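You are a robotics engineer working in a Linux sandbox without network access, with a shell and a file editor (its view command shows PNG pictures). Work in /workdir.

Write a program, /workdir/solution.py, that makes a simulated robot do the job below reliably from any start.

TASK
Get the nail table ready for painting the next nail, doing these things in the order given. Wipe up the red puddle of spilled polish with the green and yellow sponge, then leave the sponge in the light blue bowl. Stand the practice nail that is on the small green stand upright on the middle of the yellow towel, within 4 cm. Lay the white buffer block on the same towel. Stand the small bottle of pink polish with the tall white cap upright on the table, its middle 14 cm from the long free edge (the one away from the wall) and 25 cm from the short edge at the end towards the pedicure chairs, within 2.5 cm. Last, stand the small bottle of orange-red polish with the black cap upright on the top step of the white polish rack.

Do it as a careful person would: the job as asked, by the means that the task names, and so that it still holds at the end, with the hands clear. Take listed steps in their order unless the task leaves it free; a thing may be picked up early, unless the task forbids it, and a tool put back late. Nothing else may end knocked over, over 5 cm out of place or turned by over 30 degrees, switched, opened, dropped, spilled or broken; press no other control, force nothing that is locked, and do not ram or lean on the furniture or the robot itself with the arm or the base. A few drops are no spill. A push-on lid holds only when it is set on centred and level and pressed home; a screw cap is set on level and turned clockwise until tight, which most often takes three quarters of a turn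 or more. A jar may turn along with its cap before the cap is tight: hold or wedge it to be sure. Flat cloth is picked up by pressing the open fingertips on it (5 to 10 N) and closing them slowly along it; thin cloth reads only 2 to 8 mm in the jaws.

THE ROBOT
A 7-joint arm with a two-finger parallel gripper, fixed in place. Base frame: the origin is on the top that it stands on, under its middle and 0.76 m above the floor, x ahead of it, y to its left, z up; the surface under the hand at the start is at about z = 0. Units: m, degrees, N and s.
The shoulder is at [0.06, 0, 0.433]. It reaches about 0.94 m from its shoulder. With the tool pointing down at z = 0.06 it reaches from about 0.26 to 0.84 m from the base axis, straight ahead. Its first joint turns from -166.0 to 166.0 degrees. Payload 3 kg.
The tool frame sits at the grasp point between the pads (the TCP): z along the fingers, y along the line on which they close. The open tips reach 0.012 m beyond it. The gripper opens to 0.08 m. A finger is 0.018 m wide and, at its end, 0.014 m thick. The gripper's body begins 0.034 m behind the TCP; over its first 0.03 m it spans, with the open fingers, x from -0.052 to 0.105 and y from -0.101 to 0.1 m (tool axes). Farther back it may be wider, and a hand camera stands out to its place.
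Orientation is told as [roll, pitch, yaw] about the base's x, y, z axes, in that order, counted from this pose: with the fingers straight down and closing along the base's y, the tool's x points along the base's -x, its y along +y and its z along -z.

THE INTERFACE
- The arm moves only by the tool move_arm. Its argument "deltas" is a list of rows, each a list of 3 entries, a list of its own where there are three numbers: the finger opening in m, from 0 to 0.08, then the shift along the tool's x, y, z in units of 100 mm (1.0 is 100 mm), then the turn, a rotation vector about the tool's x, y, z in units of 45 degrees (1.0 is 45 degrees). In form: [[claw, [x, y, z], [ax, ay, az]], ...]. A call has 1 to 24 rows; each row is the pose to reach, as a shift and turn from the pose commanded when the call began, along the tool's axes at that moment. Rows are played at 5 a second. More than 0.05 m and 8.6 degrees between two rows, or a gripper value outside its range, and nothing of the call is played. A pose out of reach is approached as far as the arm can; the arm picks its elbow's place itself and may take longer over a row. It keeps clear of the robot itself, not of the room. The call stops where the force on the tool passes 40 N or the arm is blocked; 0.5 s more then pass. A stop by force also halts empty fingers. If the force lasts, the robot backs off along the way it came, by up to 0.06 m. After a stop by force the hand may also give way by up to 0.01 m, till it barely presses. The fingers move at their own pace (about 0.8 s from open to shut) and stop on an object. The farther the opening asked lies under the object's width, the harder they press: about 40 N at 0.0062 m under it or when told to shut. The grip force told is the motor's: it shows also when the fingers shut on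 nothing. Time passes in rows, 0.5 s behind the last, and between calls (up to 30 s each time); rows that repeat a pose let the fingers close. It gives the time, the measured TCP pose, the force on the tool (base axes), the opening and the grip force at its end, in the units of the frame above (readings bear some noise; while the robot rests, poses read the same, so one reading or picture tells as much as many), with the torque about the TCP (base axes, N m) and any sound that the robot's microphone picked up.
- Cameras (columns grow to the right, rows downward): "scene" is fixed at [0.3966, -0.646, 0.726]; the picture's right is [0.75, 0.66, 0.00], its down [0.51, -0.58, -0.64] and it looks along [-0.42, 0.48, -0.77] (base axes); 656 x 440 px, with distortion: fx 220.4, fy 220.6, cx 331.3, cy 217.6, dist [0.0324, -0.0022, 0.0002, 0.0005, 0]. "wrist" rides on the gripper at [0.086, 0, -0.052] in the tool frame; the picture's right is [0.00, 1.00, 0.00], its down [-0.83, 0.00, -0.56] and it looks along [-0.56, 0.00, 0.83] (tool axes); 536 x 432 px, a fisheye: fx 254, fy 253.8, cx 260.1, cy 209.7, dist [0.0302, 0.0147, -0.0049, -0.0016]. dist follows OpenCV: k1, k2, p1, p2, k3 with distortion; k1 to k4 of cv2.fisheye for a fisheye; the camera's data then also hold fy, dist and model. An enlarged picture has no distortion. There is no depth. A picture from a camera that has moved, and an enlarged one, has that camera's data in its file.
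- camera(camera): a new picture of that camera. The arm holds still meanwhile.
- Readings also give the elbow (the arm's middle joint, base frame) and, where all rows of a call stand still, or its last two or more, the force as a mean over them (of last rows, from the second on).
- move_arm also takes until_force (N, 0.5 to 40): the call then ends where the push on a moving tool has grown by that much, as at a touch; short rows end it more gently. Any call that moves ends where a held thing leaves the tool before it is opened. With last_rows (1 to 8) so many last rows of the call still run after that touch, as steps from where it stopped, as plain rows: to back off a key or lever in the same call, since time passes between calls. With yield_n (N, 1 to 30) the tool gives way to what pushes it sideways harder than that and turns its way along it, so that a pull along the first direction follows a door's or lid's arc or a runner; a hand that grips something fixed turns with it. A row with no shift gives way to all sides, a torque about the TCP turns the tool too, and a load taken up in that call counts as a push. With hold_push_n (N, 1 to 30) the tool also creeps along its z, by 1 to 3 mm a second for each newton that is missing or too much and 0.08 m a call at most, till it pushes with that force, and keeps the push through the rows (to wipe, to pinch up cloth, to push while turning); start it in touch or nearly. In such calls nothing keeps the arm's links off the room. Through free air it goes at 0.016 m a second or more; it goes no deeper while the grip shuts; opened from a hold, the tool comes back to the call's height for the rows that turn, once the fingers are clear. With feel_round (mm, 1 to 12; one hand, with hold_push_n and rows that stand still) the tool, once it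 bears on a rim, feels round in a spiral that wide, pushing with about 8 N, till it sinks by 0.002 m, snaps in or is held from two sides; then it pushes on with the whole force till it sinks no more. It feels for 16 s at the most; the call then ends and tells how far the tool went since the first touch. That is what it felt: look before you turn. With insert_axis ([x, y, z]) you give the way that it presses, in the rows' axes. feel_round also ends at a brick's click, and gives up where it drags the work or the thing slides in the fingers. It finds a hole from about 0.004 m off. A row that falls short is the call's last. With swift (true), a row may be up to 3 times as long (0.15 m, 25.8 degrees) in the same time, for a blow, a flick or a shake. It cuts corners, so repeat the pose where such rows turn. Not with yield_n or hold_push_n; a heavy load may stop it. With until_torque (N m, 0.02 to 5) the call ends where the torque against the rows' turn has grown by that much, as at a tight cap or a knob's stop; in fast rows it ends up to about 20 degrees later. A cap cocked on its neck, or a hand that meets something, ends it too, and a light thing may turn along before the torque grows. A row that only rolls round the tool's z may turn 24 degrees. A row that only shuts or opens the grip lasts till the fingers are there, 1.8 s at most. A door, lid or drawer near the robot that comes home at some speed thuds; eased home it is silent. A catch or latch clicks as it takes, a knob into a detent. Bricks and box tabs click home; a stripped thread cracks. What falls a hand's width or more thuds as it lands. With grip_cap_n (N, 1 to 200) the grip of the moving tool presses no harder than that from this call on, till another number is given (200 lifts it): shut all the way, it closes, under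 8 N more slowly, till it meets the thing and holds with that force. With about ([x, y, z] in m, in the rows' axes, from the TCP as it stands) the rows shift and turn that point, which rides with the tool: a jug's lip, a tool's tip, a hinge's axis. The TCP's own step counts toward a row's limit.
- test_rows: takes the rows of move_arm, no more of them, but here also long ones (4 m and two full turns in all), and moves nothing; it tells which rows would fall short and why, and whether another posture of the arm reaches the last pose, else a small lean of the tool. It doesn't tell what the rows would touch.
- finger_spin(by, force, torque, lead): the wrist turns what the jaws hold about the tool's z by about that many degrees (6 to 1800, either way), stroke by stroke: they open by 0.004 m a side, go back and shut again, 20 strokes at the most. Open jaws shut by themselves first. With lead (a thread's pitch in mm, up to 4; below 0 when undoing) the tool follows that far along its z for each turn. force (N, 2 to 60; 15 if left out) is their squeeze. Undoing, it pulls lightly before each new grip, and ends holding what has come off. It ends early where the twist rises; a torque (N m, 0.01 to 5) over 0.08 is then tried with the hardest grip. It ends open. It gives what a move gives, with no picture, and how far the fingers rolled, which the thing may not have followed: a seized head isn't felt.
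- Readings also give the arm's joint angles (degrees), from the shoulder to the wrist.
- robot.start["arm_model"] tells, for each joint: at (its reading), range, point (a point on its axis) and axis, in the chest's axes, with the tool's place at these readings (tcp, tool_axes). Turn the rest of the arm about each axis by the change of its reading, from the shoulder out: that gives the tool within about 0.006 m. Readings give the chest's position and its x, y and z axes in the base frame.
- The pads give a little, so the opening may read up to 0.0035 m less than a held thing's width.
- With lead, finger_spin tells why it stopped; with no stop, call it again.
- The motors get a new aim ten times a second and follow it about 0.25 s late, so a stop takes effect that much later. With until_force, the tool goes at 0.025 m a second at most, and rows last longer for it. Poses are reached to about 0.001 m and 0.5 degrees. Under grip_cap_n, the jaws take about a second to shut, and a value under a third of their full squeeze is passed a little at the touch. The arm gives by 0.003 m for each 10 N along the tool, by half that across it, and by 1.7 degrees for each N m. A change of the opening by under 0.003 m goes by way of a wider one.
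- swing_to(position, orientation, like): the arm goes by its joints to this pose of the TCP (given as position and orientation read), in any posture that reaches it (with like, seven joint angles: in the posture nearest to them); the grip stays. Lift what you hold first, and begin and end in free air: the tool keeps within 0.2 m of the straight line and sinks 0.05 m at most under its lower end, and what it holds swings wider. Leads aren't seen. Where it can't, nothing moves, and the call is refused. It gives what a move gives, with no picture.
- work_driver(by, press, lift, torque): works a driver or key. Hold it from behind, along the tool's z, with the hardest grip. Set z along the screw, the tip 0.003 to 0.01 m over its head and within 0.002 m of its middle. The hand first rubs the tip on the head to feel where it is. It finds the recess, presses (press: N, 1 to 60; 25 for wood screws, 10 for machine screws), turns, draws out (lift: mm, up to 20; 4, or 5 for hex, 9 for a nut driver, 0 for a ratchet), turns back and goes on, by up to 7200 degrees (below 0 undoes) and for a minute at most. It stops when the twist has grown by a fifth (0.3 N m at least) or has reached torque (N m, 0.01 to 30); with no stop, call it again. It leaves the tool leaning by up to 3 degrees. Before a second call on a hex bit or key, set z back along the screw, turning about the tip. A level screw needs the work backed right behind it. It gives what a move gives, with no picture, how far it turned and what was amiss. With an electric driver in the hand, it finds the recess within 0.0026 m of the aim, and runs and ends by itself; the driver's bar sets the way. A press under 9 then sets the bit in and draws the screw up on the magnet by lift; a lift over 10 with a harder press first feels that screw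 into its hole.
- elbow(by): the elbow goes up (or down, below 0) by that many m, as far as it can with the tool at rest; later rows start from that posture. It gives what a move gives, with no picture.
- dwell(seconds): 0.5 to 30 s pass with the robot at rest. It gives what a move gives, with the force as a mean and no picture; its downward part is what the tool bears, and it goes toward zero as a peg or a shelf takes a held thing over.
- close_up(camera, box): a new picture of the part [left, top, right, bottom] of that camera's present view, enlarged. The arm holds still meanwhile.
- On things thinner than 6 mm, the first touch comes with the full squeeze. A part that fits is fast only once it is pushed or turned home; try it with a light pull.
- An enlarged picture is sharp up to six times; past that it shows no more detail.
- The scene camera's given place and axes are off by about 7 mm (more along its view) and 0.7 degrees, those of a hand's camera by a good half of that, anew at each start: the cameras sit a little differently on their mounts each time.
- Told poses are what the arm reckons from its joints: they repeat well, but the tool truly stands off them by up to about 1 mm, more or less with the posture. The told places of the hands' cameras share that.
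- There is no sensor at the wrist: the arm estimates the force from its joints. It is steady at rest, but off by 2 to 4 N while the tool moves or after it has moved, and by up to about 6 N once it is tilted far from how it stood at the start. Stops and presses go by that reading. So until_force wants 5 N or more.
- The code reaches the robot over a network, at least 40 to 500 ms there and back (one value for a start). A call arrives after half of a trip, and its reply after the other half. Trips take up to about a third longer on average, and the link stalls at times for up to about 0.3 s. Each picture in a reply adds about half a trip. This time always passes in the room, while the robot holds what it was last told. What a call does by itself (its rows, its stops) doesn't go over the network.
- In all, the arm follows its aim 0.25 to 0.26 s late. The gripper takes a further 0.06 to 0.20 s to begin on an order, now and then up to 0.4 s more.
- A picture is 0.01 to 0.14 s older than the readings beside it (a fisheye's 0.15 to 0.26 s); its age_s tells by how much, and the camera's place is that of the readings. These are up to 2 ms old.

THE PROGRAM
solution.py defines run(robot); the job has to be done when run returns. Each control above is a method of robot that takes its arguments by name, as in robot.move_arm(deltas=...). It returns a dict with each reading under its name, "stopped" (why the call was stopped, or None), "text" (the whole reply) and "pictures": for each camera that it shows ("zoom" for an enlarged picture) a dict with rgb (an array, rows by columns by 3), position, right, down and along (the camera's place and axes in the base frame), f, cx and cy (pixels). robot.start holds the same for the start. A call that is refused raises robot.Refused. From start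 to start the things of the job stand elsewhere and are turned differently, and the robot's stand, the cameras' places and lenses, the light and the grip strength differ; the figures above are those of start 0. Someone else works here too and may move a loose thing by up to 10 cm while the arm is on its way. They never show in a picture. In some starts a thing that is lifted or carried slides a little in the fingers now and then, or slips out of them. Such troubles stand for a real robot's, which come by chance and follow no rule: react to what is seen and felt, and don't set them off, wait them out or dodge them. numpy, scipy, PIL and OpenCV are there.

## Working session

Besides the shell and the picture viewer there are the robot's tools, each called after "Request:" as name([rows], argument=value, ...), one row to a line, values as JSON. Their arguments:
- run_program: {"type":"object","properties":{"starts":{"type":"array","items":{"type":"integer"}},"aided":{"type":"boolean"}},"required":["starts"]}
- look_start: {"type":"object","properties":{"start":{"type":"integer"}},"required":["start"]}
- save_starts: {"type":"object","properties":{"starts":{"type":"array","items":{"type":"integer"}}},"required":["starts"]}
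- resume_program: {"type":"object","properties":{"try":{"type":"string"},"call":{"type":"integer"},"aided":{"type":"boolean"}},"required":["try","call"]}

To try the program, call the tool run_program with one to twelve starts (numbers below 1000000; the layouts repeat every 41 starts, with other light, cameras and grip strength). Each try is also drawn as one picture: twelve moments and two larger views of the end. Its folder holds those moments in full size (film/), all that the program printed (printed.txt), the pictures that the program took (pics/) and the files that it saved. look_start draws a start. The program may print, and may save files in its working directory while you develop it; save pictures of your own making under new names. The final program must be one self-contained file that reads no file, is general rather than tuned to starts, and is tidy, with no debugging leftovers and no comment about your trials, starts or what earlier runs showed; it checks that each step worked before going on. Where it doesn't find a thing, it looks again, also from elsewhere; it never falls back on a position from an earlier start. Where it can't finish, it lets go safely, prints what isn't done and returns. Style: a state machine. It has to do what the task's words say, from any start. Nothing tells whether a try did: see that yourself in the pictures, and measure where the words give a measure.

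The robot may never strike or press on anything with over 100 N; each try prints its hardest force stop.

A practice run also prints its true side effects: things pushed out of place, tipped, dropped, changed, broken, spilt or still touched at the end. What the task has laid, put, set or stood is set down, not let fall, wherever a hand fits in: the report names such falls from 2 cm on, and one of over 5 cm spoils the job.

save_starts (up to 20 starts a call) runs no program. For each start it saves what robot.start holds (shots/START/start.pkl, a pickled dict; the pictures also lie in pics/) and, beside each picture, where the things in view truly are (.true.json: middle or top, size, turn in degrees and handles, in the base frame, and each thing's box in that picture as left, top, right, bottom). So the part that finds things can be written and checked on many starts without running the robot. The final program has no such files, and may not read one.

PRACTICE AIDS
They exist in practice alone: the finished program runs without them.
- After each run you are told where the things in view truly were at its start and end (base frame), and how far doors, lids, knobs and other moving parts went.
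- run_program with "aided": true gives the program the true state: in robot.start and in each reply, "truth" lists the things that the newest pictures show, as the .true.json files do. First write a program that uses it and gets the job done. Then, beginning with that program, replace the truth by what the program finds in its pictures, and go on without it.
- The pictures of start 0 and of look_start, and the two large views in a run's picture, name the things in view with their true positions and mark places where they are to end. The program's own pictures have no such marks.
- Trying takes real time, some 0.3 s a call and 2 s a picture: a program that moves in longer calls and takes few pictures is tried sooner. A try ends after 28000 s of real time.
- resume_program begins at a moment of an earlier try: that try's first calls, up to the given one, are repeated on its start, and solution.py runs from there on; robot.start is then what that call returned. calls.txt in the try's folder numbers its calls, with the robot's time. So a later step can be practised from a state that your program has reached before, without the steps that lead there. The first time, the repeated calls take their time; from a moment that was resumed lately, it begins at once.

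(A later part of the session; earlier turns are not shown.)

```bash
cd /workdir && cat src/g_job.py
```

```text
# ----------------------------------------------------------------------------------------------------- the job

PINK_PLACE = (0.14, -0.25, 0.0)         # in the table's frame
STROKE = 0.035                          # of the sponge, to each side
REGRIP = 45.0                           # the cost of setting a thing down on the way to take it anew
DRAG = 25.0                             # the cost of sliding a flat thing into the open first
SETBACKS = 8                            # allowed for each chore
MOST_STEPS = 120

# Where the hand looks from: x, y and z in the table's frame, and yaw to it and tilt in degrees.
LOOKOUTS = ((0.38, -1.02, 0.36, -90, 5), (0.42, -1.18, 0.33, 30, 5), (0.47, -0.98, 0.33, 90, 0),
            (0.50, -0.75, 0.31, 180, 0), (0.30, -0.42, 0.40, 90, 12), (0.26, -0.26, 0.33, 20, 0),
            (0.50, -0.52, 0.31, -40, 0), (0.56, -0.72, 0.27, 0, 8))


@dataclass(frozen=True)
class Chore:
    """A thing to be moved, and how it is held."""
    thing: Thing
    words: str
    base: Thing                         # what it goes on or in, or None for the table
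    size: tuple                         # length and width of the part between the fingers
    gaps: tuple                         # least and most that the fingers read when they hold it
    force: float
    height: float                       # of the grip above its foot
    offsets: tuple = (0.0,)             # of the grip along the thing
    skews: tuple = (0,)                 # by which the closing fingers may turn it, in degrees
    may_slide: bool = False

    def grips(self):
        """The tool's possible poses in the thing's frame, and a cost for each."""
        tilts = np.radians([-45, *range(-40, 81, 10)])
        offset, tilt = (grid.ravel() for grid in np.meshgrid(self.offsets, tilts))
        height = np.maximum(self.height, 0.0015 + 0.012 * np.cos(tilt) + 0.009 * abs(np.sin(tilt)))
        grips = Pose(np.c_[offset, 0 * offset, height], tool_axes(0.0, tilt))
        room = box_distance(grips.apply(HAND_POINTS), *self.thing.box).min(1)
        usable = (room > 0.004) & ~meets_table(grips, OPEN)
        return grips[usable], ((tilt / 0.35) ** 2 + (offset / 0.015) ** 2)[usable]

    def pushes(self, direction):
        """The same for the shut fingertips that slide it this way: behind it, or on its top where it won't tip."""
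        half, height = self.thing.size[:2] / 2, self.thing.size[2]
        back = (half / (abs(direction) + 1e-9)).min()
        spots = [(*-(back + play) * direction, height - 0.012, 8 + 200 * back) for play in (0.008, 0.014)]
        across = max(half[1] - 0.02, 0.0)
        for x, y in itertools.product((-0.03, -0.015, 0.0, 0.015), {-across, 0.0, across}):
            lever = ((half - [x, y]) / (height * abs(direction) + 1e-9)).min()
            if lever > 1.3:
                spots.append((*np.where(direction < 0, -1, 1) * [x, y], height, (x / 0.02) ** 2 + 6 / lever))
        index, yaw, tilt = (grid.ravel() for grid in np.meshgrid(range(len(spots)), YAWS[::2],
                                                                 np.radians([-35, -25, -12, 12, 25, 35])))
        spots, axes = np.array(spots)[index], tool_axes(yaw, tilt)
        lowest_edges = axes @ np.c_[-0.009 * np.sign(tilt), 0 * tilt, 0 * tilt + 0.012][..., None]
        pushes = Pose(spots[:, :3] - lowest_edges[..., 0], axes)
        usable = spots[:, 2] == height
        usable[~usable] = box_distance(pushes[~usable].apply(hand_points(0.0)), *self.thing.box).min(1) > 0.001
        return pushes[usable], ((tilt / 0.4) ** 2 + spots[:, 3])[usable]

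    def opening(self, skew=0.0, play=0.02):
        length, width = self.size
        sine, cosine = abs(np.sin(skew)), np.cos(skew)
        return min(OPEN, play + min((width + 0.018 * sine) / cosine, length * sine + width * cosine))


CHORES = (Chore(SPONGE, 'leave the sponge in the bowl', BOWL, (0.092, 0.06), (0.028, 0.064), 10, 0.025,
                (-0.03, -0.02, -0.01, 0.0, 0.01, 0.02, 0.03), may_slide=True),
          Chore(NAIL, 'stand the practice nail on the middle of the towel', TOWEL, (0.023, 0.016), (0.008, 0.03), 15,
                0.024, skews=(0, 20, -20, 40, -40, 60, -60, 75, -75, 90)),
          Chore(BUFFER, 'lay the buffer block on the towel', TOWEL, (0.09, 0.025), (0.02, 0.029), 20, 0.016,
                (-0.03, -0.015, 0.0, 0.015, 0.03), (0, 20, -20, 35, -35), may_slide=True),
          Chore(PINK, 'stand the pink polish at its place', None, (0.022, 0.022), (0.014, 0.025), 20, 0.058),
          Chore(CORAL, "stand the orange-red polish on the rack's top step", RACK, (0.022, 0.022), (0.014, 0.025), 20,
                0.058))


@dataclass
class Approach:
    """A way to take a thing, or to slide it by a shift."""
    cost: float
    goal: Pose
    opening: float
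    hold: Pose = None                   # the tool's pose in the thing's frame
    must_regrip: bool = False
    shift: np.ndarray = None


class State(Enum):
    """Each state but the last is a method of Job, which gives the next state."""
    SURVEY = auto()
    SEARCH = auto()
    REACH = auto()
    DRAG = auto()
    GRIP = auto()
    PUT_ASIDE = auto()
    WIPE = auto()
    CHECK_WIPE = auto()
    CARRY = auto()
    SET_DOWN = auto()
    CHECK_PLACE = auto()
    REVIEW = auto()
    RECOVER = auto()
    GIVE_UP = auto()
    WITHDRAW = auto()
    DONE = auto()


class Job:
    def __init__(self, robot):
        self.robot, self.arm, self.linkage = robot, Arm(robot), Linkage(robot.start)
        picture = robot.start['pictures']['wrist']
        self.lens = Lens(picture)
        self.eye = self.arm.pose.local(picture['position'])
        self.scene = self.planner = None
        self.chores = list(CHORES)          # still to do
        self.spill = None                   # the chart's cells that are still red
        self.wipes = 0
        self.held = None                    # the tool's pose in the frame of the thing that it holds
        self.approach = None
        self.goal, self.opening = None, OPEN    # where the hand is to go down to, and how wide it is open there
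        self.setbacks = self.drags = 0

    @property
    def chore(self):
        return self.chores[0]

    @property
    def load(self):
        return None if self.held is None else self.chore.thing

    @property
    def must_wipe(self):
        return self.spill is None or self.spill.any()

    def run(self):
        state = State.SURVEY
        for step in itertools.count():
            if state is State.DONE:
                break
            if step == MOST_STEPS:
                state = State.GIVE_UP
            try:
                state = getattr(self, state.name.lower())()
            except (Trouble, self.robot.Refused) as trouble:
                print(f'{state.name}: {trouble}')
                self.setbacks += 1
                if state in (State.GIVE_UP, State.WITHDRAW):
                    state = State.DONE
                else:
                    state = State.RECOVER if self.setbacks <= SETBACKS else State.GIVE_UP
        undone = ['wipe up the puddle'] * bool(self.must_wipe) + [chore.words for chore in self.chores]
        print('Not done: ' + '; '.join(undone) + '.' if undone else 'The table is ready.')

    # ---- looking and moving

    def look(self):
        tool = self.arm.pose
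        screens = [(tool, box) for box in finger_boxes(self.arm.gap) + HAND_BOXES[:3]]
        screens += [(BASE, box) for box in STAND_BOXES]
        if self.held is not None:
            low, high = self.chore.thing.box
            screens.append((tool @ self.held.inverse(), (low - 0.003, high + 0.003)))
        return View(self.arm.picture(), self.lens, screens)

    def is_holding(self):
        arm = self.arm
        return arm.claw == 0 and within(arm.gap, *self.chore.gaps) and 'left the tool' not in arm.stopped

    def check_hold(self):
        if self.held is not None and not self.is_holding():
            raise Trouble(f'the {self.chore.thing.name} has left the fingers')

    def shun(self, goal, why):
        """Gives up a way of the hand, and makes later plans keep off its goal."""
        self.planner.shunned.append(goal)
        raise Trouble(why)

    def travel(self, goal):
        arm, points = self.arm, hand_points(self.arm.gap)
        if self.held is not None:
            points = np.vstack([points, self.held.local(self.chore.thing.bulk)])
        for trim in TRIMS:
            self.scene.furnish(self.load, trim)
            stops = self.planner.path(arm.pose, arm.joints, goal, points, self.held is not None)
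            if stops:
                break
        else:
            self.shun(goal, 'there is no free way')
        for pose, angles in stops:
            arrived = arm.swing(pose, angles)
            self.check_hold()
            if not arrived:
                self.shun(goal, f'the hand did not get there ({arm.stopped})')

    def back_off(self, distance=HOVER):
        self.arm.move_to(backed_off(self.arm.pose, distance), 0.02)

    def choose(self, site, grips, grip_costs=0.0):
        """The best stance at a site, and the grip that goes with it."""
        for trim in TRIMS:
            self.scene.furnish(self.load, trim)
            costs = self.planner.site_costs(site, grips, self.arm.pose) + grip_costs
            if costs.min() < BLOCKED:
                stance, grip = np.unravel_index(costs.argmin(), costs.shape)
                return site.stances[stance], grips[grip]
        raise Trouble('the hand has no room there, or cannot reach it')

    def bring_to(self, site):
        """Brings the held thing over the best of a site's stances, which it gives."""
        stance, _ = self.choose(site, self.held[None])
        self.goal, self.opening = stance @ self.held, site.gap
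        self.travel(backed_off(self.goal, HOVER))
        return stance

    def look_at(self, point, others=(), distance=0.28):
        """Takes a view of a point from where nothing hides it, away from the other views."""
        axes = tool_axes(0.0, np.radians([-20, 0, 20, 40]))
        aim = unit(np.array([-0.3 if self.held is None else -0.05, 0.0, 1.0]))
        grips = Pose(-axes @ (self.eye + distance * aim), axes)
        stances = level_pose(*point, YAWS[::2])
        self.scene.furnish(self.load)
        eyes = (stances[:, None] @ grips).apply(self.eye[None])
        sight_lines = point + np.linspace(0.35, 0.6, 8)[:, None] * (eyes - point)
        costs = 20.0 * (self.scene.room.clearance_at(sight_lines) < 0.008)
        for view in others:
            costs += 15 * np.exp(-np.linalg.norm(eyes[..., 0, :] - view.camera.p, axis=-1) / 0.1)
        stance, grip = self.choose(Site(stances, self.arm.gap, NO_POINTS), grips, costs + [1, 0, 0.5, 2])
        self.travel(stance @ grip)
        return self.look()

    def look_all_round(self):
        """Takes a view from each lookout, drawn into the arm's easy reach."""
        views = []
        for x, y, z, yaw, tilt in LOOKOUTS:
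            tool = self.scene.table @ Pose(np.array([x, y, z]), tool_axes(np.radians(yaw), np.radians(tilt)))
            self.travel(from_station(to_station(tool).clip([-2, 0.33, 0, -3.3, -1], [2, 0.62, 1, 1.7, 1])))
            views.append(self.look())
        return views

    def look_for(self, thing, radius, distance=0.28):
        """Takes views from two or more sides till a thing is found near its last place. Tells whether it is."""
        last, views = self.scene.poses[thing], []
        last = last if last.is_upright else self.scene.at_rest(last)
        for _ in range(4):
            views.append(self.look_at(last.p, views, distance))
            if len(views) > 1 and self.scene.locate(thing, views, last, radius, may_have_fallen=True):
                return True
        return False

    def feel_way(self, way, step, force):
        """Follows a way down till a touch stops the hand. Tells whether it got to the end without one."""
        got_through = self.arm.follow(way, step, until_force=force)
        self.check_hold()
        if 'something outside' in self.arm.stopped:
            self.shun(self.goal, self.arm.stopped)
        return got_through

    def feel_down_to(self, goal, step, force):
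        """Moves to a goal till a touch stops the hand twice at one place; the force reading also jumps by itself."""
        for attempt in range(4):
            before = self.arm.pose
            if self.feel_way(straight(before, goal, step), step, force):
                return
            if attempt and before.distance_to(self.arm.pose) < 0.003:
                return

    def touch_down(self):
        """Lowers the hand to the goal, and on till what it holds is felt to rest."""
        arm, goal = self.arm, self.goal
        above, below = goal.shifted(0.012 * UP), goal.shifted(-0.012 * UP)
        if arm.move_to(backed_off(goal, 0.036), 0.02):
            self.feel_way(stack([straight(arm.pose, above), straight(above, below, 0.002)]), 0.004, 5)
            if arm.pose.p[2] > goal.p[2] + 0.003:
                self.feel_way(straight(arm.pose, below, 0.003), 0.003, 5)
        self.check_hold()
        if arm.pose.p[2] > goal.p[2] + (0.028 if arm.stopped else 0.003):
            self.shun(goal, f'the hand did not get down ({arm.stopped})')

    def let_go(self):
        thing = self.chore.thing
        if thing is SPONGE:
            self.arm.move_to(self.arm.pose.shifted(0.006 * UP))     # lets it spring back
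        self.scene.poses[thing] = self.scene.at_rest(self.arm.pose @ self.held.inverse())
        self.arm.set_fingers(self.opening)
        self.held = None
        self.back_off()

    # ---- where things go

    def wipe_site(self):
        cells = self.scene.chart.points[self.spill]
        stances = level_pose(*(cells.min(0) + cells.max(0)) / 2, YAWS)
        breadth = np.ptp(stances.inverse().apply(cells)[..., 1], axis=1)
        sweep = list(itertools.product((-STROKE, STROKE), (-0.014, 0.014), (0.0,)))
        return Site(stances, 0.05, SPONGE.bulk, sweep, 100 * breadth)

    def place_site(self):
        chore, poses = self.chore, self.scene.poses
        gap, load = min(chore.gaps[1] + 0.012, 0.072), chore.thing.bulk
        if chore.thing is SPONGE:
            return Site(poses[BOWL] @ level_pose(0, 0, BOWL_SEAT, YAWS), gap, NO_POINTS)
        if chore.thing is NAIL:
            short, yaw = (grid.ravel() for grid in np.meshgrid([0.0, 0.012, 0.022, 0.03], YAWS))
            spots = poses[TOWEL].p[:2] + short[:, None] * unit(SHOULDER - poses[TOWEL].p[:2])
            return Site(level_pose(*spots.T, TOWEL_TOP, yaw), gap, load, preference=(short / 0.01) ** 2)
        if chore.thing is BUFFER:
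            x, y, yaw = (grid.ravel() for grid in np.meshgrid(*[[-0.07, 0.0, 0.07]] * 2, YAWS[::3]))
            stances = level_pose(x, y, TOWEL_TOP, yaw)[np.hypot(x, y) > 0]
            return Site(poses[TOWEL] @ stances, gap, load,
                        preference=60 * abs(stances.apply(load)[..., :2]).max((1, 2)).clip(0.09))
        if chore.thing is PINK:
< truncated lines 313-330 >
...te(stances, self.chore.opening(), self.chore.thing.bulk, preference=costs[best])

    def is_in_place(self, chore, slack=0.0):
        thing, pose = chore.thing, self.scene.poses[chore.thing]
        base = self.scene.table if chore.base is None else self.scene.poses[chore.base]
        x, y, z = base.local(pose.p)
        if not pose.is_upright:
            return False
        if thing is BUFFER:
            return abs(base.local(pose.apply(thing.points))[:, :2]).max() < 0.132 + slack
        if thing is PINK:
            return np.hypot(x - PINK_PLACE[0], y - PINK_PLACE[1]) < 0.012 + slack
        if thing is CORAL:
            return abs(x) < 0.014 + slack and abs(y) < 0.145 and z > TOP_STEP / 2
        return np.hypot(x, y) < (0.025 if thing is SPONGE else 0.035) + slack

    # ---- how things are taken

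    def plan_approach(self):
        """Chooses a grip that suits the place where the thing is and, if it can be, those where it goes."""
        thing = self.chore.thing
        grips, costs = self.chore.grips()
        sites = [self.place_site()] + ([self.wipe_site()] if self.must_wipe else [])
        for trim in TRIMS:
            self.scene.furnish(thing, trim)
            onward = np.sum([self.planner.site_costs(site, grips, self.arm.pose).min(0) for site in sites], axis=0)
            if onward.min() < BLOCKED:
                break
        else:
            raise Trouble(f'the hand has no room where the {thing.name} goes')
        costs = costs + np.minimum(onward - onward.min(), REGRIP)
        for play, trim in [(0.02, 0.0)] + [(0.011, trim) for trim in TRIMS]:
            self.scene.furnish(thing, trim)
            options = list(self.ways_to_grip(grips, costs, onward > onward.min() + REGRIP, play))
            if self.chore.may_slide and self.drags < 4 and min(option.cost for option in options) > DRAG:
                options += self.ways_to_drag(grips, costs)
            best = min(options, key=lambda option: option.cost)
            if best.cost < BLOCKED:
                return best
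        raise Trouble(f'the hand has no room to take the {thing.name}')

    def grip_sites(self, stances, grips, play):
        """For each skew of the fingers: the site, and the cost of each stance (rows) with each grip (columns)."""
        for skew in np.radians(self.chore.skews):
            site = Site(stances, self.chore.opening(skew, play), self.chore.thing.bulk, skew=skew)
            yield site, self.planner.site_costs(site, grips, self.arm.pose) + 8 * min(abs(skew), 0.7)

    def ways_to_grip(self, grips, grip_costs, must_regrip, play):
        thing = self.chore.thing
        pose = self.scene.poses[thing]
        if pose.is_upright:
            stances = pose @ level_pose(0, 0, 0, YAWS if thing.is_round else YAWS[::18])
        else:
            stances = pose.shifted(0.003 * UP) @ level_pose(0, 0, 0, YAWS[::18])
        for site, costs in self.grip_sites(stances, grips, play):
            costs += grip_costs
            stance, grip = np.unravel_index(costs.argmin(), costs.shape)
            yield Approach(costs.min(), site.tools(grips)[stance, grip], site.gap, grips[grip], must_regrip[grip])

    def ways_to_drag(self, grips, grip_costs):
        """Straight slides over bare table to the places where the thing is easiest to take."""
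        scene, thing, now = self.scene, self.chore.thing, self.arm.pose
        pose = scene.poses[thing]
        shifts = np.vstack([turn('z', pose.yaw + YAWS) @ [way, 0, 0] for way in (0.035, 0.06, 0.09, 0.13, 0.18)])
        slides = [stack([pose.shifted(share * shift) for shift in shifts]) for share in np.linspace(0, 1, 13)]
        room = np.array([scene.room.clearance(slide, thing.bulk) for slide in slides])
        litter = np.array([scene.litter[scene.chart.cells(slide.apply(thing.bulk))].sum(1) for slide in slides])
        free = (room.min(0) >= min(room[0, 0], 0.008)) & (room[-1] >= 0.008)
        free &= is_on_table(scene.table, pose.p + shifts, 0.06)
        if pose.p[2] > 0 or not free.any():
            return
        shifts, ends = shifts[free], (slides[-1][free][:, None] @ level_pose(0, 0, 0, YAWS[::18])).flat()
        costs = np.min([costs for _, costs in self.grip_sites(ends, grips, 0.02)], axis=0) + grip_costs
        costs = costs.reshape(len(shifts), -1).min(1) + 30 * np.linalg.norm(shifts, axis=1) + DRAG
        costs += 60 * (litter.max(0) > litter[0])[free]
        least = BLOCKED
        for cost, shift in zip(np.sort(costs), shifts[costs.argsort()]):
            if cost + 10 > least:
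                return
            pushes, efforts = self.chore.pushes(unit(shift @ pose.R)[:2])
            if len(pushes):
                sweep = [share * shift @ pose.R - 0.005 * UP for share in (0, 0.25, 0.5, 0.75, 1)]
                efforts += self.planner.site_costs(Site(pose[None], 0.0, NO_POINTS, sweep), pushes, now)[0]
                least = min(least, cost + efforts.min())
                yield Approach(cost + efforts.min(), pose @ pushes[efforts.argmin()], 0.0, shift=shift)

    def aim(self):
        """Looks at the thing under the hand and sets the goal true on it. Tells whether it is about where it was."""
        thing, view = self.chore.thing, self.look()
        before = self.scene.poses[thing]
        self.scene.notice_moves(view, but=thing)
        is_hidden = view.sample(view.valid, before.apply(thing.points)).mean() < 0.3
        if not (is_hidden or self.scene.locate(thing, [view], before)):
            raise Trouble(f'the {thing.name} is not seen under the hand')
        after = self.scene.poses[thing]
        self.goal = after @ before.inverse() @ self.goal
        return np.linalg.norm(after.apply(thing.points) - before.apply(thing.points), axis=1).max() < 0.008

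    # ---- the states

    def survey(self):
        """Finds the table, calibrates the camera, finds the things and maps the rest."""
        arm, views = self.arm, []
        azimuth, radius, _, twist, tilt = to_station(arm.pose)
        arm.move_to(from_station([azimuth, min(radius, 0.38), 0.38, twist, tilt]), 0.04)
        for azimuth in (65, 5, -55):
            lookout = from_station([[np.radians(azimuth), 0.27, 0.42, 0.0, np.radians(22)]])
            arm.swing(lookout[0], self.linkage.solve(lookout)[0][0])
            views.append(self.look())
        self.lens.find_tint(views)
        self.lens.calibrate(views)
        self.settle(guess_table(views))
        for _ in range(2):
            views += self.look_all_round()
            self.lens.calibrate(views)
            self.settle(fit_table(views, self.scene.table))
            missing = [thing.name for thing in THINGS if not self.scene.locate(thing, views)]
            if not missing:
                break
        else:
            raise Trouble('not found: ' + ', '.join(missing))
        self.scene.slot = find_slot(views, self.scene.poses[RACK])
        self.spill = self.scene.puddle = find_puddle(views, self.scene.chart)
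        self.scene.map_clutter(views)
        return State.REACH

    def settle(self, table):
        self.scene = Scene(table)
        self.planner = Planner(self.linkage, self.scene.room)

    def search(self):
        """Looks for the chore's thing: round where it was last, then all over the table."""
        thing = self.chore.thing
        if self.look_for(thing, 0.25) or self.scene.locate(thing, self.look_all_round(), may_have_fallen=True):
            return State.REACH
        raise Trouble(f'the {thing.name} is not found')

    def reach(self):
        """Brings the hand down over the thing, and looks twice on the way whether it is still there."""
        for _ in range(4):
            self.approach = self.plan_approach()
            self.goal, self.opening = self.approach.goal, self.approach.opening
            self.travel(backed_off(self.goal, HOVER))
            if self.aim():
                self.arm.claw = self.opening
                self.arm.move_to(backed_off(self.goal, 0.042), 0.02)
                if self.aim():
                    return State.GRIP if self.approach.shift is None else State.DRAG
                self.back_off(0.04)
        raise Trouble(f'the {self.chore.thing.name} is seen at a new place each time')

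    def drag(self):
        """Sets the fingertips on or behind the thing and slides it to where the hand has room to take it."""
        arm, thing, shift = self.arm, self.chore.thing, self.approach.shift
        self.drags += 1
        self.feel_down_to(self.goal.shifted(-0.004 * UP), 0.004, 5)
        if arm.pose.distance_to(self.goal) > 0.007:
            self.shun(self.goal, f'the hand did not get down ({arm.stopped})')
        pressed = arm.pose.shifted(-0.001 * UP)
        arm.follow(straight(pressed, pressed.shifted(shift)), 0.01, until_force=15)
        self.scene.poses[thing] = self.scene.poses[thing].shifted((arm.pose.p - self.goal.p) * [1, 1, 0])
        self.back_off()
        arm.set_fingers(self.chore.opening())
        return State.REACH if self.scene.locate(thing, [self.look()], self.scene.poses[thing]) else State.SEARCH

    def grip(self):
        arm = self.arm
        self.feel_down_to(self.goal, 0.005, 7)
        if arm.pose.distance_to(self.goal) > 0.004:
            self.shun(self.goal, f'the hand did not get down ({arm.stopped})')
        arm.set_fingers(0.0, grip_cap_n=self.chore.force)
        if not self.is_holding():
            raise Trouble(f'the fingers read {arm.gap:.3f} m on the {self.chore.thing.name}')
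        self.held = self.approach.hold
        self.back_off()
        self.check_hold()
        return State.PUT_ASIDE if self.approach.must_regrip else State.WIPE if self.must_wipe else State.CARRY

    def put_aside(self):
        """Sets the thing down where the hand can take it in any way."""
        self.bring_to(self.spare_site())
        self.touch_down()
        self.let_go()
        return State.REACH

    def wipe(self):
        """Rubs the sponge to and fro over what is red, in lanes."""
        stance = self.bring_to(self.wipe_site())
        across = stance.local(self.scene.chart.points[self.spill])[:, 1]
        side = np.clip(np.ptp(across) / 2 - 0.018, 0.004, 0.02)
        self.touch_down()
        middle = self.arm.pose.shifted(-0.003 * UP)
        shifts = [(0.0, 0.0, 0.0)]
        for lane in (0.0, side, -side):
            shifts += [(along * STROKE / 2, lane, 0.0) for along in (1, 2, 1, 0, -1, -2, -1, 0) * 2]
        shifts = (np.array(shifts + [(0.0, 0.0, 0.0)]) + np.r_[0, across.min() + np.ptp(across) / 2, 0]) @ stance.R.T
        rubbed = self.arm.play(stack([middle.shifted(shift) for shift in shifts]))
        self.check_hold()
        if not rubbed:
            self.shun(self.goal, f'the wiping was stopped ({self.arm.stopped})')
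        self.wipes += 1
        self.back_off()
        return State.CHECK_WIPE

    def check_wipe(self):
        chart, puddle = self.scene.chart, self.scene.puddle
        views = []
        while len(views) < 3:
            views.append(self.look_at(chart.points[puddle].mean(0), views, 0.24))
            if np.any([view.sample(view.valid, chart.points[puddle]) for view in views], 0).mean() > 0.98:
                break
        red = (share_seen(views, ('reddish',), chart.points) > 0.5) & chart.grown(puddle, 0.008)
        is_clean = red.sum() < 0.04 * puddle.sum()
        if not is_clean and self.wipes < 4:
            self.spill = red
            return State.WIPE
        if red.sum() > 0.15 * puddle.sum():
            raise Trouble('the puddle does not come off')
        self.spill = np.zeros_like(red)
        return State.CARRY

    def carry(self):
        """Brings the thing over its place and looks whether what it goes on is still there."""
        base = self.chore.base
        for _ in range(3):
            self.bring_to(self.place_site())
            if base is None or self.is_unmoved(base):
                return State.SET_DOWN
            if not self.look_for(base, 0.14, 0.35):
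                raise Trouble(f'the {base.name} is not found')
        raise Trouble(f'the {base.name} is seen at a new place each time')

    def is_unmoved(self, thing):
        """Looks at a thing that is partly in sight."""
        pose, views = self.scene.poses[thing], [self.look()]
        seen = refine(thing, pose, views)
        before, after = agreement(thing, pose, views), agreement(thing, seen, views)
        return after > 0.5 and (after - before < 0.08 or seen.distance_to(pose) < 0.008)

    def set_down(self):
        self.touch_down()
        self.let_go()
        return State.CHECK_PLACE

    def check_place(self):
        thing = self.chore.thing
        is_seen = self.scene.locate(thing, [self.look()], self.scene.poses[thing], 0.05)
        if not (is_seen and self.is_in_place(self.chore) or self.look_for(thing, 0.1) and self.is_in_place(self.chore)):
            raise Trouble(f'the {thing.name} is not at its place')
        self.chores.pop(0)
        self.setbacks = self.drags = 0
        return State.REACH if self.chores else State.REVIEW

    def review(self):
        """Looks at all that was set down. From a thing that has left its place on, the chores are done anew."""
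        for index, chore in reversed(list(enumerate(CHORES[:-1]))):
            if not (self.look_for(chore.thing, 0.14) and self.is_in_place(chore, 0.005)):
                self.chores = list(CHORES[index:])
        return State.SEARCH if self.chores else State.WITHDRAW

    def recover(self):
        """Gets the hand clear, and goes on with the thing in it or looks for the thing."""
        if self.spill is None:
            return State.SURVEY
        if self.held is not None and not self.is_holding():
            self.scene.poses[self.chore.thing] = self.scene.at_rest(self.arm.pose @ self.held.inverse())
            self.held = None
        if self.held is None:
            self.arm.set_fingers(max(self.opening, self.arm.gap))
        self.back_off(np.clip(0.16 - self.arm.pose.p[2], 0.01, HOVER))
        if self.held is None:
            return State.SEARCH if self.chores else State.REVIEW
        if self.approach.must_regrip or self.setbacks % 3 == 0:
            return State.PUT_ASIDE
        return State.WIPE if self.must_wipe else State.CARRY

    def give_up(self):
        """Sets a held thing down: on bare table if the hand gets there, else where it is."""
        if self.held is not None and self.is_holding():
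            try:
                self.put_aside()
            except (Trouble, self.robot.Refused):
                self.arm.move_to(self.arm.pose.shifted((0.015 - self.arm.pose.p[2]) * UP), 0.005, until_force=5)
                self.let_go()
        self.held = None
        return State.WITHDRAW

    def withdraw(self):
        if self.scene is not None:
            azimuth, _, _, twist, _ = to_station(self.arm.pose)
            self.travel(from_station([azimuth, 0.38, 0.32, np.clip(twist, -3.0, 1.4), 0.0]))
        return State.DONE


def run(robot):
    Job(robot).run()
```

```bash
cd /workdir && cat src/d_arm.py && cat dev/sab.py dev/rec.py && cat dev/lg dev/sl
```

```text
# ----------------------------------------------------------------------------------------------------- the arm

SHOULDER = np.array([0.06, 0.0])


def to_station(tools):
    """Tool poses as azimuth, radius and height from the first joint's axis, twist of the wrist, and tilt."""
    x, y = np.moveaxis(tools.p[..., :2] - SHOULDER, -1, 0)
    azimuth = np.arctan2(y, x)
    twist = wrap(azimuth - tools.yaw + np.pi / 4) - np.pi / 4
    return np.stack([azimuth, np.hypot(x, y), tools.p[..., 2], twist,
                     np.arctan2(tools.R[..., 2, 0], -tools.R[..., 2, 2])], -1)


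def from_station(stations):
    azimuth, radius, height, twist, tilt = np.asarray(stations).T
    return Pose(np.stack([SHOULDER[0] + radius * np.cos(azimuth), SHOULDER[1] + radius * np.sin(azimuth), height], -1),
                tool_axes(azimuth - twist, tilt))


def straight(start, goal, step=0.005):
    """Poses on the straight way from one pose to another, the first left out."""
    count = 1 + int(max(start.distance_to(goal) / step, start.angle_to(goal) / 0.04))
    shares = np.arange(1, count + 1)[:, None] / count
    spin = Rotation.from_matrix(start.R.T @ goal.R).as_rotvec()
    return Pose(start.p + shares * (goal.p - start.p), start.R @ Rotation.from_rotvec(shares * spin).as_matrix())


class Linkage:
    """The arm's kinematics, for many postures at once."""

    def __init__(self, start):
        model, chest = start['arm_model'], np.array(start['chest position'])
        self.at = np.radians(model['at'])
        self.low, self.high = np.radians(model['range']).T
        self.low[4], self.high[4] = -1.9, 1.9       # farther round, the wrist would be turned over
        self.points, self.axes = np.array(model['point']) + chest, unit(np.array(model['axis']))
        self.tool = Pose(np.array(model['tcp']) + chest, Rotation.from_matrix(model['tool_axes']).inv().as_matrix())

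    def forward(self, angles):
        """The tool's poses, and a point on each joint's axis and the axis itself."""
        link, points, axes = stack([BASE] * len(angles)), [], []
        for point, axis, angle in zip(self.points, self.axes, (angles - self.at).T):
            points.append(link.p + link.R @ point)
            axes.append(link.R @ axis)
            spin = Rotation.from_rotvec(np.outer(angle, axis)).as_matrix()
            link = link @ Pose(point - spin @ point, spin)
        return link @ self.tool, np.stack(points, 1), np.stack(axes, 1)

    def solve(self, tools):
        """Joint angles for these poses, elbow up and wrist not turned over, and whether each pose is reached."""
        seeds = np.tile(np.radians([0.0, 20, 0, 130, 0, 40, 0]), (len(tools), 1))
        seeds[:, [0, 6]] = to_station(tools)[:, [0, 3]]
        angles, reached = self.continue_to(tools, seeds)
        again = np.flatnonzero(~reached | (abs(angles[:, 4]) > 1.3) | (abs(angles[:, 2]) > 0.3))
        if len(again):
            seeds[:, 5] = np.radians(-25)
            others, others_reached = self.continue_to(tools[again], seeds[again])
            better = others_reached & (~reached[again] | (self.strain(others) < self.strain(angles[again])))
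            angles[again[better]], reached[again[better]] = others[better], True
        return angles, reached

    def continue_to(self, tools, angles):
        """The same for an arm that comes from these angles, by damped least squares."""
        angles, misses = angles.clip(self.low, self.high), np.ones(len(tools))
        for _ in range(30):
            busy = misses > 0.0005
            if not busy.any():
                break
            now, points, axes = self.forward(angles[busy])
            error = np.c_[tools.p[busy] - now.p, 0.15 * np.cross(now.R, tools.R[busy], axis=1).sum(-1)]
            jacobian = np.dstack([np.cross(axes, now.p[:, None] - points), 0.3 * axes])
            slack = np.minimum(angles[busy] - self.low, self.high - angles[busy])
            weighted = jacobian * ((slack / 0.25).clip(0.01, 1) * [1, 1, 0.15, 1, 1, 1, 1])[..., None]
            gram = jacobian.swapaxes(1, 2) @ weighted + 1e-4 * np.eye(6)
            step = (weighted @ np.linalg.solve(gram, error[..., None]))[..., 0]
            step *= np.minimum(1, 0.35 / (abs(step).max(1, keepdims=True) + 1e-9))
            angles[busy] = (angles[busy] + step).clip(self.low, self.high)
            misses[busy] = np.linalg.norm(error, axis=1)
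        return angles, misses < 0.002

    def strain(self, angles):
        """Grows as a joint nears its stop, the arm its full stretch, and as elbow and wrist turn aside."""
        slack = np.minimum(angles - self.low, self.high - angles)
        stops = (np.clip(1 - slack / [0.3, 0.3, 0.3, 0.2, 0.3, 0.3, 0.4], 0, None) ** 2).sum(1)
        stretch = np.clip(1.1 - angles[:, 3], 0, None) ** 2
        return 10 * stops + 25 * stretch + 2 * abs(angles[:, 2]) + 0.5 * angles[:, 4] ** 2


class Arm:
    """The robot's controls, in terms of poses."""

    def __init__(self, robot):
        self.robot = robot
        self.claw = OPEN
        self.read(robot.start)

    def read(self, reply):
        self.pose = Pose(np.array(reply['position'], float),
                         Rotation.from_euler('xyz', reply['orientation'], degrees=True).as_matrix() @ TOOL_DOWN)
        self.gap = reply['finger_gap']
        self.joints = np.radians(reply['joint angles'])
        self.stopped = reply.get('stopped') or ''

    def rows(self, poses):
        shifts = self.pose.inverse() @ poses
        turns = Rotation.from_matrix(shifts.R).as_rotvec(degrees=True)
        return [[self.claw, (10 * shift).tolist(), (spin / 45).tolist()] for shift, spin in zip(shifts.p, turns)]

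    def play(self, poses, **options):
        """Moves through poses, one to a row. Tells whether it got through without a stop."""
        for first in range(0, len(poses), 20):
            self.read(self.robot.move_arm(deltas=self.rows(poses[first:first + 20]), **options))
            if self.stopped or self.pose.distance_to(poses[:first + 20][-1]) > 0.008:
                return False
        return True

    def follow(self, path, step=0.04, **options):
        """Moves along closely spaced poses, in rows no longer than the step."""
        kept, last = [], self.pose
        for index in range(len(path) - 1):
            if last.distance_to(path[index + 1]) > step or last.angle_to(path[index + 1]) > np.radians(7.5):
                kept.append(index)
                last = path[index]
        return self.play(path[kept + [len(path) - 1]], **options)

    def move_to(self, goal, step=0.03, **options):
        return self.follow(straight(self.pose, goal, min(step, 0.005)), step, **options)

    def set_fingers(self, opening, **options):
        self.claw = float(opening)
        self.play(stack([self.pose] * 2), **options)

    def swing(self, goal, angles):
        """Goes to a pose in the posture of these angles or, if that is refused, straight. Tells if it got there."""
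        orientation = Rotation.from_matrix(goal.R @ TOOL_DOWN).as_euler('xyz', degrees=True)
        try:
            self.read(self.robot.swing_to(position=goal.p.tolist(), orientation=orientation.tolist(),
                                          like=np.degrees(angles).tolist()))
        except self.robot.Refused:
            self.move_to(goal)
        return not self.stopped and self.pose.distance_to(goal) < 0.015

    def picture(self):
        time.sleep(0.25)        # a picture is up to this much older than the call
        return self.robot.camera(camera='wrist')['pictures']['wrist']


# ======== practice: let each thing fall once on the way, to exercise the recovery ========
SAB = SABLIST
SETBACKS = 3
_swing = Arm.swing; _job = None; _todo = set(SAB); _count = {}
def _sab(self, goal, angles):
    j = _job; th = j.load
    if th in _todo and j.approach is not None and not (th is SPONGE and j.wipes == 0 and SPONGE_AFTER_WIPE):
        _count[th] = _count.get(th, 0) + 1
        if th in (PINK, CORAL):
            _todo.discard(th); log('SABOTAGE', th.name, self.pose.p)
            to = j.scene.table.apply([0.25 if th is CORAL else 0.14, -0.5, 0]); way = unit((to - self.pose.p) * [1, 1, 0])
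            self.move_to(self.pose.shifted(way * (0.0 if th is CORAL else 0.06)))
            rows = self.rows(stack([self.pose.shifted(k * 0.042 * way) for k in range(1, 6)]))
            for r in rows[1:]: r[0] = min(0.08, self.gap + 0.03)
            self.read(self.robot.move_arm(deltas=rows)); self.play(stack([self.pose] * 3)); return False
        if _count[th] >= 2 or goal.distance_to(backed_off(j.goal, HOVER)) < 0.01:
            _todo.discard(th); log('SABOTAGE', th.name, self.pose.p)
            way = (goal.p - self.pose.p) * [1, 1, 0]; way = way / max(np.linalg.norm(way), 1e-6) * min(np.linalg.norm(way) / 6, 0.025)
            rows = self.rows(stack([self.pose.shifted(k * way) for k in range(1, 7)]))
            for r in rows[1:]: r[0] = min(0.08, self.gap + 0.03)
            self.read(self.robot.move_arm(deltas=rows)); self.play(stack([self.pose] * 3)); return False
    return _swing(self, goal, angles)
Arm.swing = _sab
SPONGE_AFTER_WIPE = True
def run(robot):
    global _log, _job
    _log = open('log.txt', 'w')
    _job = job = Job(Rec(robot, open('rec.pkl', 'wb')))
    try:
        job.survey()
        if SPONGE not in SAB: job.spill = job.spill * False
        job.review = lambda: State.DONE
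        job.survey = lambda: State.REACH
        for chore in CHORES:
            if chore.thing in SAB:
                job.chores = [chore]; job.setbacks = 0; job.run(); job.spill = job.spill * False
    except (Exception, SystemExit): log(traceback.format_exc()); print('CRASH')


# ======== practice wrapper ========
import pickle, traceback, resource
np.set_printoptions(precision=4, suppress=True, linewidth=220)
TRUE = {'sponge': 'sponge', 'bowl': 'soak bowl', 'practice nail': 'practice nail on the green stand', 'buffer block': 'white buffer block', 'pink polish': 'pink polish', 'orange-red polish': 'coral polish', 'towel': 'yellow hand towel', 'polish rack': 'top step of the polish rack'}
_log = None; _truth = {}
def log(*a): print(*a, file=_log, flush=True)
def fmt(t): s = to_station(t); return f'p={t.p.round(3)} az={np.degrees(s[0]):.0f} r={s[1]:.2f} tw={np.degrees(s[3]):.0f} tilt={np.degrees(s[4]):.0f}'
class Rec:
    def __init__(s, robot, f):
        s.r = robot; s.f = f; s.start = robot.start; s.Refused = robot.Refused; s.n = 0; s.shut = False; s.h = None; s.p = None; s.put('start', {}, robot.start)
    def put(s, name, kw, d):
        if s.f: pickle.dump((name, kw, d), s.f); s.f.flush()
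        if 'deltas' in kw: s.shut = kw['deltas'][-1][0] == 0; s.h = s.h if s.shut else None
        if isinstance(d, dict): s.p = d.get('position', s.p)
        for t in d.get('truth', []) if isinstance(d, dict) else []:
            o = _truth.get(t['name']); c = lambda t: np.array(t.get('centre') or t.get('top'))
            if o and 'pictures' in d and np.linalg.norm(c(o) - c(t)) > 0.006 and 'cap' not in t['name'] and 'swab' not in t['name'] and not (s.shut and c(t)[2] > 0 and np.linalg.norm(c(t) - d.get('position', s.p)) < 0.06): log('      truth:', t['name'], c(o), '->', c(t), 'tilt', t.get('tilt'))
            _truth[t['name']] = t
            if s.shut and 'orientation' in d and t['name'] in TRUE.values() and t['name'] not in ('soak bowl', 'yellow hand towel') and np.linalg.norm(c(t) - d['position']) < 0.06:
                tool = Pose(np.array(d['position']), Rotation.from_euler('xyz', d['orientation'], degrees=True).as_matrix() @ TOOL_DOWN)
                h = np.r_[1000 * tool.local(c(t)), t.get('tilt') or 0]
                if s.h is None or abs(h - s.h).max() > 2.5: log('      inhand', h.round(0)); s.h = h
    def __getattr__(s, name):
        def call(**kw):
            s.n += 1
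            if s.n > 520: log('CALL CAP'); raise SystemExit
            try: d = getattr(s.r, name)(**kw)
            except s.Refused as e:
                s.put(name, kw, str(e)); log(f'   {s.n} {name} REFUSED', e); raise
            if 'position' in d:
                o = {k: v for k, v in kw.items() if k not in ('deltas', 'position', 'orientation', 'like')}
                log(f"   {s.n} {name[:5]} {len(kw.get('deltas', []))} t={d['time_s']:.0f} p={np.array(d['position'])} F={np.round(d['ft_force'], 1)} gap={d['finger_gap']:.4f} q={np.round(d['joint angles']).astype(int)} {o or ''} {d['stopped'] or ''}")
            else: log(f'   {s.n} {name}')
            s.put(name, kw, d)
            return d
        return call
def _wrap(cls, name, after):
    f = getattr(cls, name)
    def g(self, *a, **k):
        r = f(self, *a, **k); after(self, r, *a, **k); return r
    setattr(cls, name, g)
_find = find
def find(thing, views, *a, **k):
    pose, sc = _find(thing, views, *a, **k); t = _truth.get(TRUE[thing.name])
    err = '' if t is None or pose is None else (1000 * (pose.p[:2] - (t.get('centre') or t['top'])[:2])).round(1)
    log(f'  find {thing.name} n={len(views)} score={sc:.2f}', None if pose is None else f'{pose.p.round(3)} yaw={np.degrees(pose.yaw):.0f} up={pose.R[2,2]:.2f}', 'err', err, '' if t is None or pose is None or 'yaw' not in t else f"tyaw={t['yaw']:.0f}")
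    return pose, sc
for _s in State:
    if _s is not State.DONE:
        def _mk(f, n):
            def g(self):
                log(f'{n} [{self.chores[0].thing.name if self.chores else ""}] cpu={time.process_time():.0f}')
                try: return f(self)
                except Exception as e: log('!!!', repr(e)); raise
            return g
        setattr(Job, _s.name.lower(), _mk(getattr(Job, _s.name.lower()), _s.name))
_wrap(Job, 'plan_approach', lambda s, r: log('  plan', fmt(r.goal), f'cost={r.cost:.0f}', 'hold', r.hold and r.hold.p, 'open', round(r.opening, 3), 'REGRIP' * int(r.must_regrip), '' if r.shift is None else f'DRAG {r.shift}', 'clear', s.scene.room.clearance(r.goal[None], hand_points(r.opening))))
_wrap(Job, 'choose', lambda s, r, site, *a: log('  chosen', fmt(r[0] @ r[1]), 'clear', s.scene.room.clearance((r[0] @ r[1])[None], hand_points(site.gap))))
_wrap(Planner, 'path', lambda s, r, a, q, b, pts, ld: r and log(f'  path n={len(r)} top={max(x[0].p[2] for x in r):.2f} cost={s.way_cost(np.vstack([q] + [x[1] for x in r]), pts, ld):.1f}'))
_wrap(Lens, 'calibrate', lambda s, r, v: log('  cal', (s.error * 1000).round(1)))
def run(robot, record=True):
    global _log
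    _log = open('log.txt' if record else '/workdir/dev/replay.txt', 'w')
    job = Job(Rec(robot, open('rec.pkl', 'wb') if record else None))
    try: job.run()
    except (Exception, SystemExit): log(traceback.format_exc()); print('CRASH')
    log('END cpu', time.process_time(), 'mem', resource.getrusage(0).ru_maxrss >> 10)
    return job
#!/bin/bash
# lg folder pattern nlines [nth]
grep -m${4:-1} -A$3 "$2" /workdir/runs/$1/log.txt | tail -n $(($3+1)) | sed 's/move_//; s/ cpu=.*//; s/  */ /g; s/; the commanded.*//; s/stopped in row/STOP/; s/the force on the tool changed.*//' | cut -c1-170
#!/bin/bash
# sl folder from_call to_call : short log
awk -v a=$2 -v b=$3 '{ if ($1 ~ /^[0-9]+$/) n=$1; if (n>=a && n<=b) print }' /workdir/runs/$1/log.txt | grep -v ' camera$\|^  path' | sed 's/move_//; s/ cpu=.*//; s/  */ /g; s/; the commanded.*//; s/stopped in row/STOP/; s/the force on the tool changed.*//; s/q=\[[^]]*\]//; s/ t=[0-9]*//' | cut -c1-175
```

```bash
cd /workdir && dev/lg runs/029_start217 "SET_DOWN \[pink" 40 | cut -c1-260; ls runs/029_start217
```

```text
calls.txt
film
film.png
log.txt
pics
printed.txt
rec.pkl
solution.pygrep: /workdir/runs/runs/029_start217/log.txt: No such file or directory
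```

```bash
cd /workdir && grep -n "SET_DOWN\|SABOT\|truth:" runs/029_start217/log.txt | cut -c1-200; cat runs/029_start217/printed.txt | head -30
```

```text
88:SABOTAGE sponge [0.4343 0.1397 0.1866]
90:      truth: sponge [0.425 0.14  0.174] -> [0.437 0.141 0.016] tilt None
130:SET_DOWN [sponge] cpu=14
160:SABOTAGE pink polish [0.2022 0.3036 0.137 ]
163:      truth: pink polish [0.156 0.343 0.104] -> [0.098 0.393 0.025] tilt 0
200:SET_DOWN [pink polish] cpu=18
204:      truth: pink polish [0.019 0.697 0.025] -> [0.023 0.692 0.025] tilt 3
206:      truth: pink polish [0.023 0.692 0.025] -> [0.024 0.69  0.104] tilt 0
213:      truth: pink polish [0.024 0.69  0.104] -> [0.035 0.677 0.028] tilt 29
215:      truth: pink polish [0.035 0.677 0.028] -> [0.079 0.652 0.016] tilt 93
291:SABOTAGE orange-red polish [0.2805 0.2355 0.1356]
294:      truth: coral polish [0.28  0.236 0.102] -> [0.243 0.287 0.025] tilt 0
336:SET_DOWN [orange-red polish] cpu=26
CARRY: the sponge has left the fingers
The table is ready.
CARRY: the pink polish has left the fingers
CHECK_PLACE: the pink polish is not at its place
REACH: the pink polish is not seen under the hand
REACH: the pink polish is not seen under the hand
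Not done: stand the pink polish at its place.
CARRY: the orange-red polish has left the fingers
The table is ready.
```

```bash
cd /workdir && sed -n 160,225p runs/029_start217/log.txt | sed 's/move_//; s/  */ /g' | cut -c1-250
```

```text
SABOTAGE pink polish [0.2022 0.3036 0.137 ]
 86 3 t=168 p=[0.1553 0.3417 0.1374] F=[ 0.6 -2.4 0.7] gap=0.0209 q=[ 66 14 7 156 -1 20 9] 
 87 5 t=170 p=[-0.0081 0.4739 0.1371] F=[0.5 0.2 2. ] gap=0.0509 q=[ 85 26 11 134 0 29 31] 
 truth: pink polish [0.156 0.343 0.104] -> [0.098 0.393 0.025] tilt 0
 88 3 t=173 p=[-0.0078 0.4736 0.1369] F=[0.1 0.7 1.8] gap=0.0000 q=[ 85 26 12 134 0 29 30] 
!!! Trouble('the pink polish has left the fingers')
RECOVER [pink polish] cpu=16
 89 2 t=174 p=[-0.0078 0.4736 0.1368] F=[0.1 0.6 1.9] gap=0.0369 q=[ 85 26 12 134 0 29 30] 
 90 2 t=175 p=[-0.0072 0.4755 0.1607] F=[-0.6 -1. 2.5] gap=0.0369 q=[ 84 22 12 135 1 32 30] 
SEARCH [pink polish] cpu=16
 chosen p=[-0.005 0.48 0.216] az=98 r=0.48 tw=38 tilt=0 clear [0.08]
 path n=1 top=0.22 cost=1.3
 91 swing 0 t=177 p=[-0.0049 0.48 0.216 ] F=[-2.7 -0.2 -0.7] gap=0.0369 q=[ 96 12 2 141 -1 27 38] 
 92 camera
 chosen p=[0.045 0.517 0.205] az=92 r=0.52 tw=-128 tilt=-20 clear [0.08]
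 path n=3 top=0.21 cost=2.9
 93 swing 0 t=180 p=[0.0104 0.493 0.2124] F=[-1.9 -1.1 0.8] gap=0.0369 q=[ 92 13 4 143 5 18 -22] 
 94 swing 0 t=183 p=[0.0275 0.5048 0.2087] F=[-0.4 -1.5 0.5] gap=0.0369 q=[ 85 15 7 137 26 26 -98] 
 95 swing 0 t=185 p=[0.0444 0.5166 0.2054] F=[-0.8 -0.8 0.8] gap=0.0369 q=[ 84 22 4 124 18 49 -146] 
 96 camera
 find pink polish n=2 score=0.88 [0.097 0.393 0. ] yaw=83 up=1.00 err [-0.7 -0.1] tyaw=-89
REACH [pink polish] cpu=17
 plan p=[0.097 0.393 0.058] az=85 r=0.39 tw=-131 tilt=0 cost=1 hold [0. 0. 0.058] open 0.042 clear [0.0797]
 path n=1 top=0.14 cost=1.4
 97 swing 0 t=188 p=[0.0973 0.3926 0.1376] F=[-0.7 -0.7 0.9] gap=0.0369 q=[ 88 17 -2 155 5 8 -134] 
 98 camera
 find pink polish n=1 score=0.90 [0.099 0.393 0. ] yaw=65 up=1.00 err [ 1.3 -0.4] tyaw=-89
 99 2 t=190 p=[0.0991 0.3929 0.1007] F=[-0.2 -0.9 1.3] gap=0.0422 q=[ 86 24 -1 153 5 3 -135] 
 100 camera
 find pink polish n=1 score=0.85 [0.1 0.393 0. ] yaw=65 up=1.00 err [ 2. -0.1] tyaw=-89
GRIP [pink polish] cpu=18
 101 9 t=193 p=[0.1002 0.3934 0.0578] F=[-0.7 -0.7 2.7] gap=0.0422 q=[ 85 33 0 149 4 -2 -134] {'until_force': 7} 
 102 2 t=195 p=[0.1001 0.3935 0.0579] F=[ 0.1 -0.5 2.3] gap=0.0209 q=[ 85 33 0 149 4 -2 -134] {'grip_cap_n': 20} 
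 inhand [-2. -1. 33. 1.]
 103 5 t=197 p=[0.1002 0.3925 0.1374] F=[-0.9 -0.2 0.6] gap=0.0209 q=[ 86 16 -1 155 2 8 -132] 
CARRY [pink polish] cpu=18
 chosen p=[0.022 0.698 0.058] az=93 r=0.70 tw=-127 tilt=0 clear [0.0563]
 path n=2 top=0.14 cost=4.4
 104 swing 0 t=199 p=[0.0727 0.5471 0.1374] F=[-0.9 -2.9 0.3] gap=0.0209 q=[ 87 30 1 126 -2 23 -127] 
 105 swing 0 t=201 p=[0.0216 0.6988 0.1372] F=[ 0.2 -0.8 2.2] gap=0.0209 q=[ 92 49 2 89 -2 41 -125] 
SET_DOWN [pink polish] cpu=18
 106 3 t=202 p=[0.0219 0.6981 0.0951] F=[-0.4 -0.4 3. ] gap=0.0209 q=[ 91 55 2 86 -3 40 -125] 
 107 15 t=206 p=[0.0209 0.6978 0.0581] F=[-1.2 -0.8 2.2] gap=0.0209 q=[ 92 60 2 84 -2 37 -126] {'until_force': 5} stopped in row 13: the force on the tool changed by as much as was asked; the commanded pose now lies on the row's line, as far along as
 108 2 t=207 p=[0.0209 0.6979 0.0581] F=[-0.7 -1. 1.8] gap=0.0369 q=[ 92 60 2 84 -2 37 -126] 
 truth: pink polish [0.019 0.697 0.025] -> [0.023 0.692 0.025] tilt 3
 109 5 t=209 p=[0.021 0.6971 0.138 ] F=[-1. -1.5 0.1] gap=0.0369 q=[ 91 49 3 89 -3 42 -125] 
 truth: pink polish [0.023 0.692 0.025] -> [0.024 0.69 0.104] tilt 0
CHECK_PLACE [pink polish] cpu=18
 110 camera
 find pink polish n=1 score=0.37 [-0.02 0.653 0. ] yaw=-140 up=1.00 err [-43.8 -36.7] tyaw=-85
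 chosen p=[0.016 0.693 0.216] az=94 r=0.69 tw=-126 tilt=0 clear [0.08]
 path n=1 top=0.22 cost=1.2
 111 swing 0 t=211 p=[0.0163 0.6927 0.2157] F=[-1.4 -2.7 0.9] gap=0.0369 q=[ 90 40 4 92 -4 48 -124] 
 truth: pink polish [0.024 0.69 0.104] -> [0.035 0.677 0.028] tilt 29
 112 camera
 truth: pink polish [0.035 0.677 0.028] -> [0.079 0.652 0.016] tilt 93
 chosen p=[-0.032 0.655 0.205] az=98 r=0.66 tw=58 tilt=-20 clear [0.08]
 path n=3 top=0.21 cost=3.0
 113 swing 0 t=214 p=[-0.0001 0.6807 0.2118] F=[ 0.3 -0.9 2.3] gap=0.0369 q=[ 95 38 -1 98 10 42 -73] 
 114 swing 0 t=217 p=[-0.0164 0.6678 0.2082] F=[-0.5 0.2 1.1] gap=0.0369 q=[ 95 34 1 110 0 23 -4] 
 115 swing 0 t=220 p=[-0.032 0.6548 0.2052] F=[-1.7 -0.4 0.4] gap=0.0369 q=[104 34 -4 108 -30 31 86] 
 116 camera
 find pink polish n=2 score=0.66 [0.056 0.664 0.016] yaw=-38 up=0.00 err [-22.9 12.7] tyaw=-129
!!! Trouble('the pink polish is not at its place')
RECOVER [pink polish] cpu=20
 117 2 t=222 p=[-0.032 0.6549 0.2052] F=[-1.5 -0.9 0.1] gap=0.0369 q=[103 34 -4 108 -30 31 86] 
```

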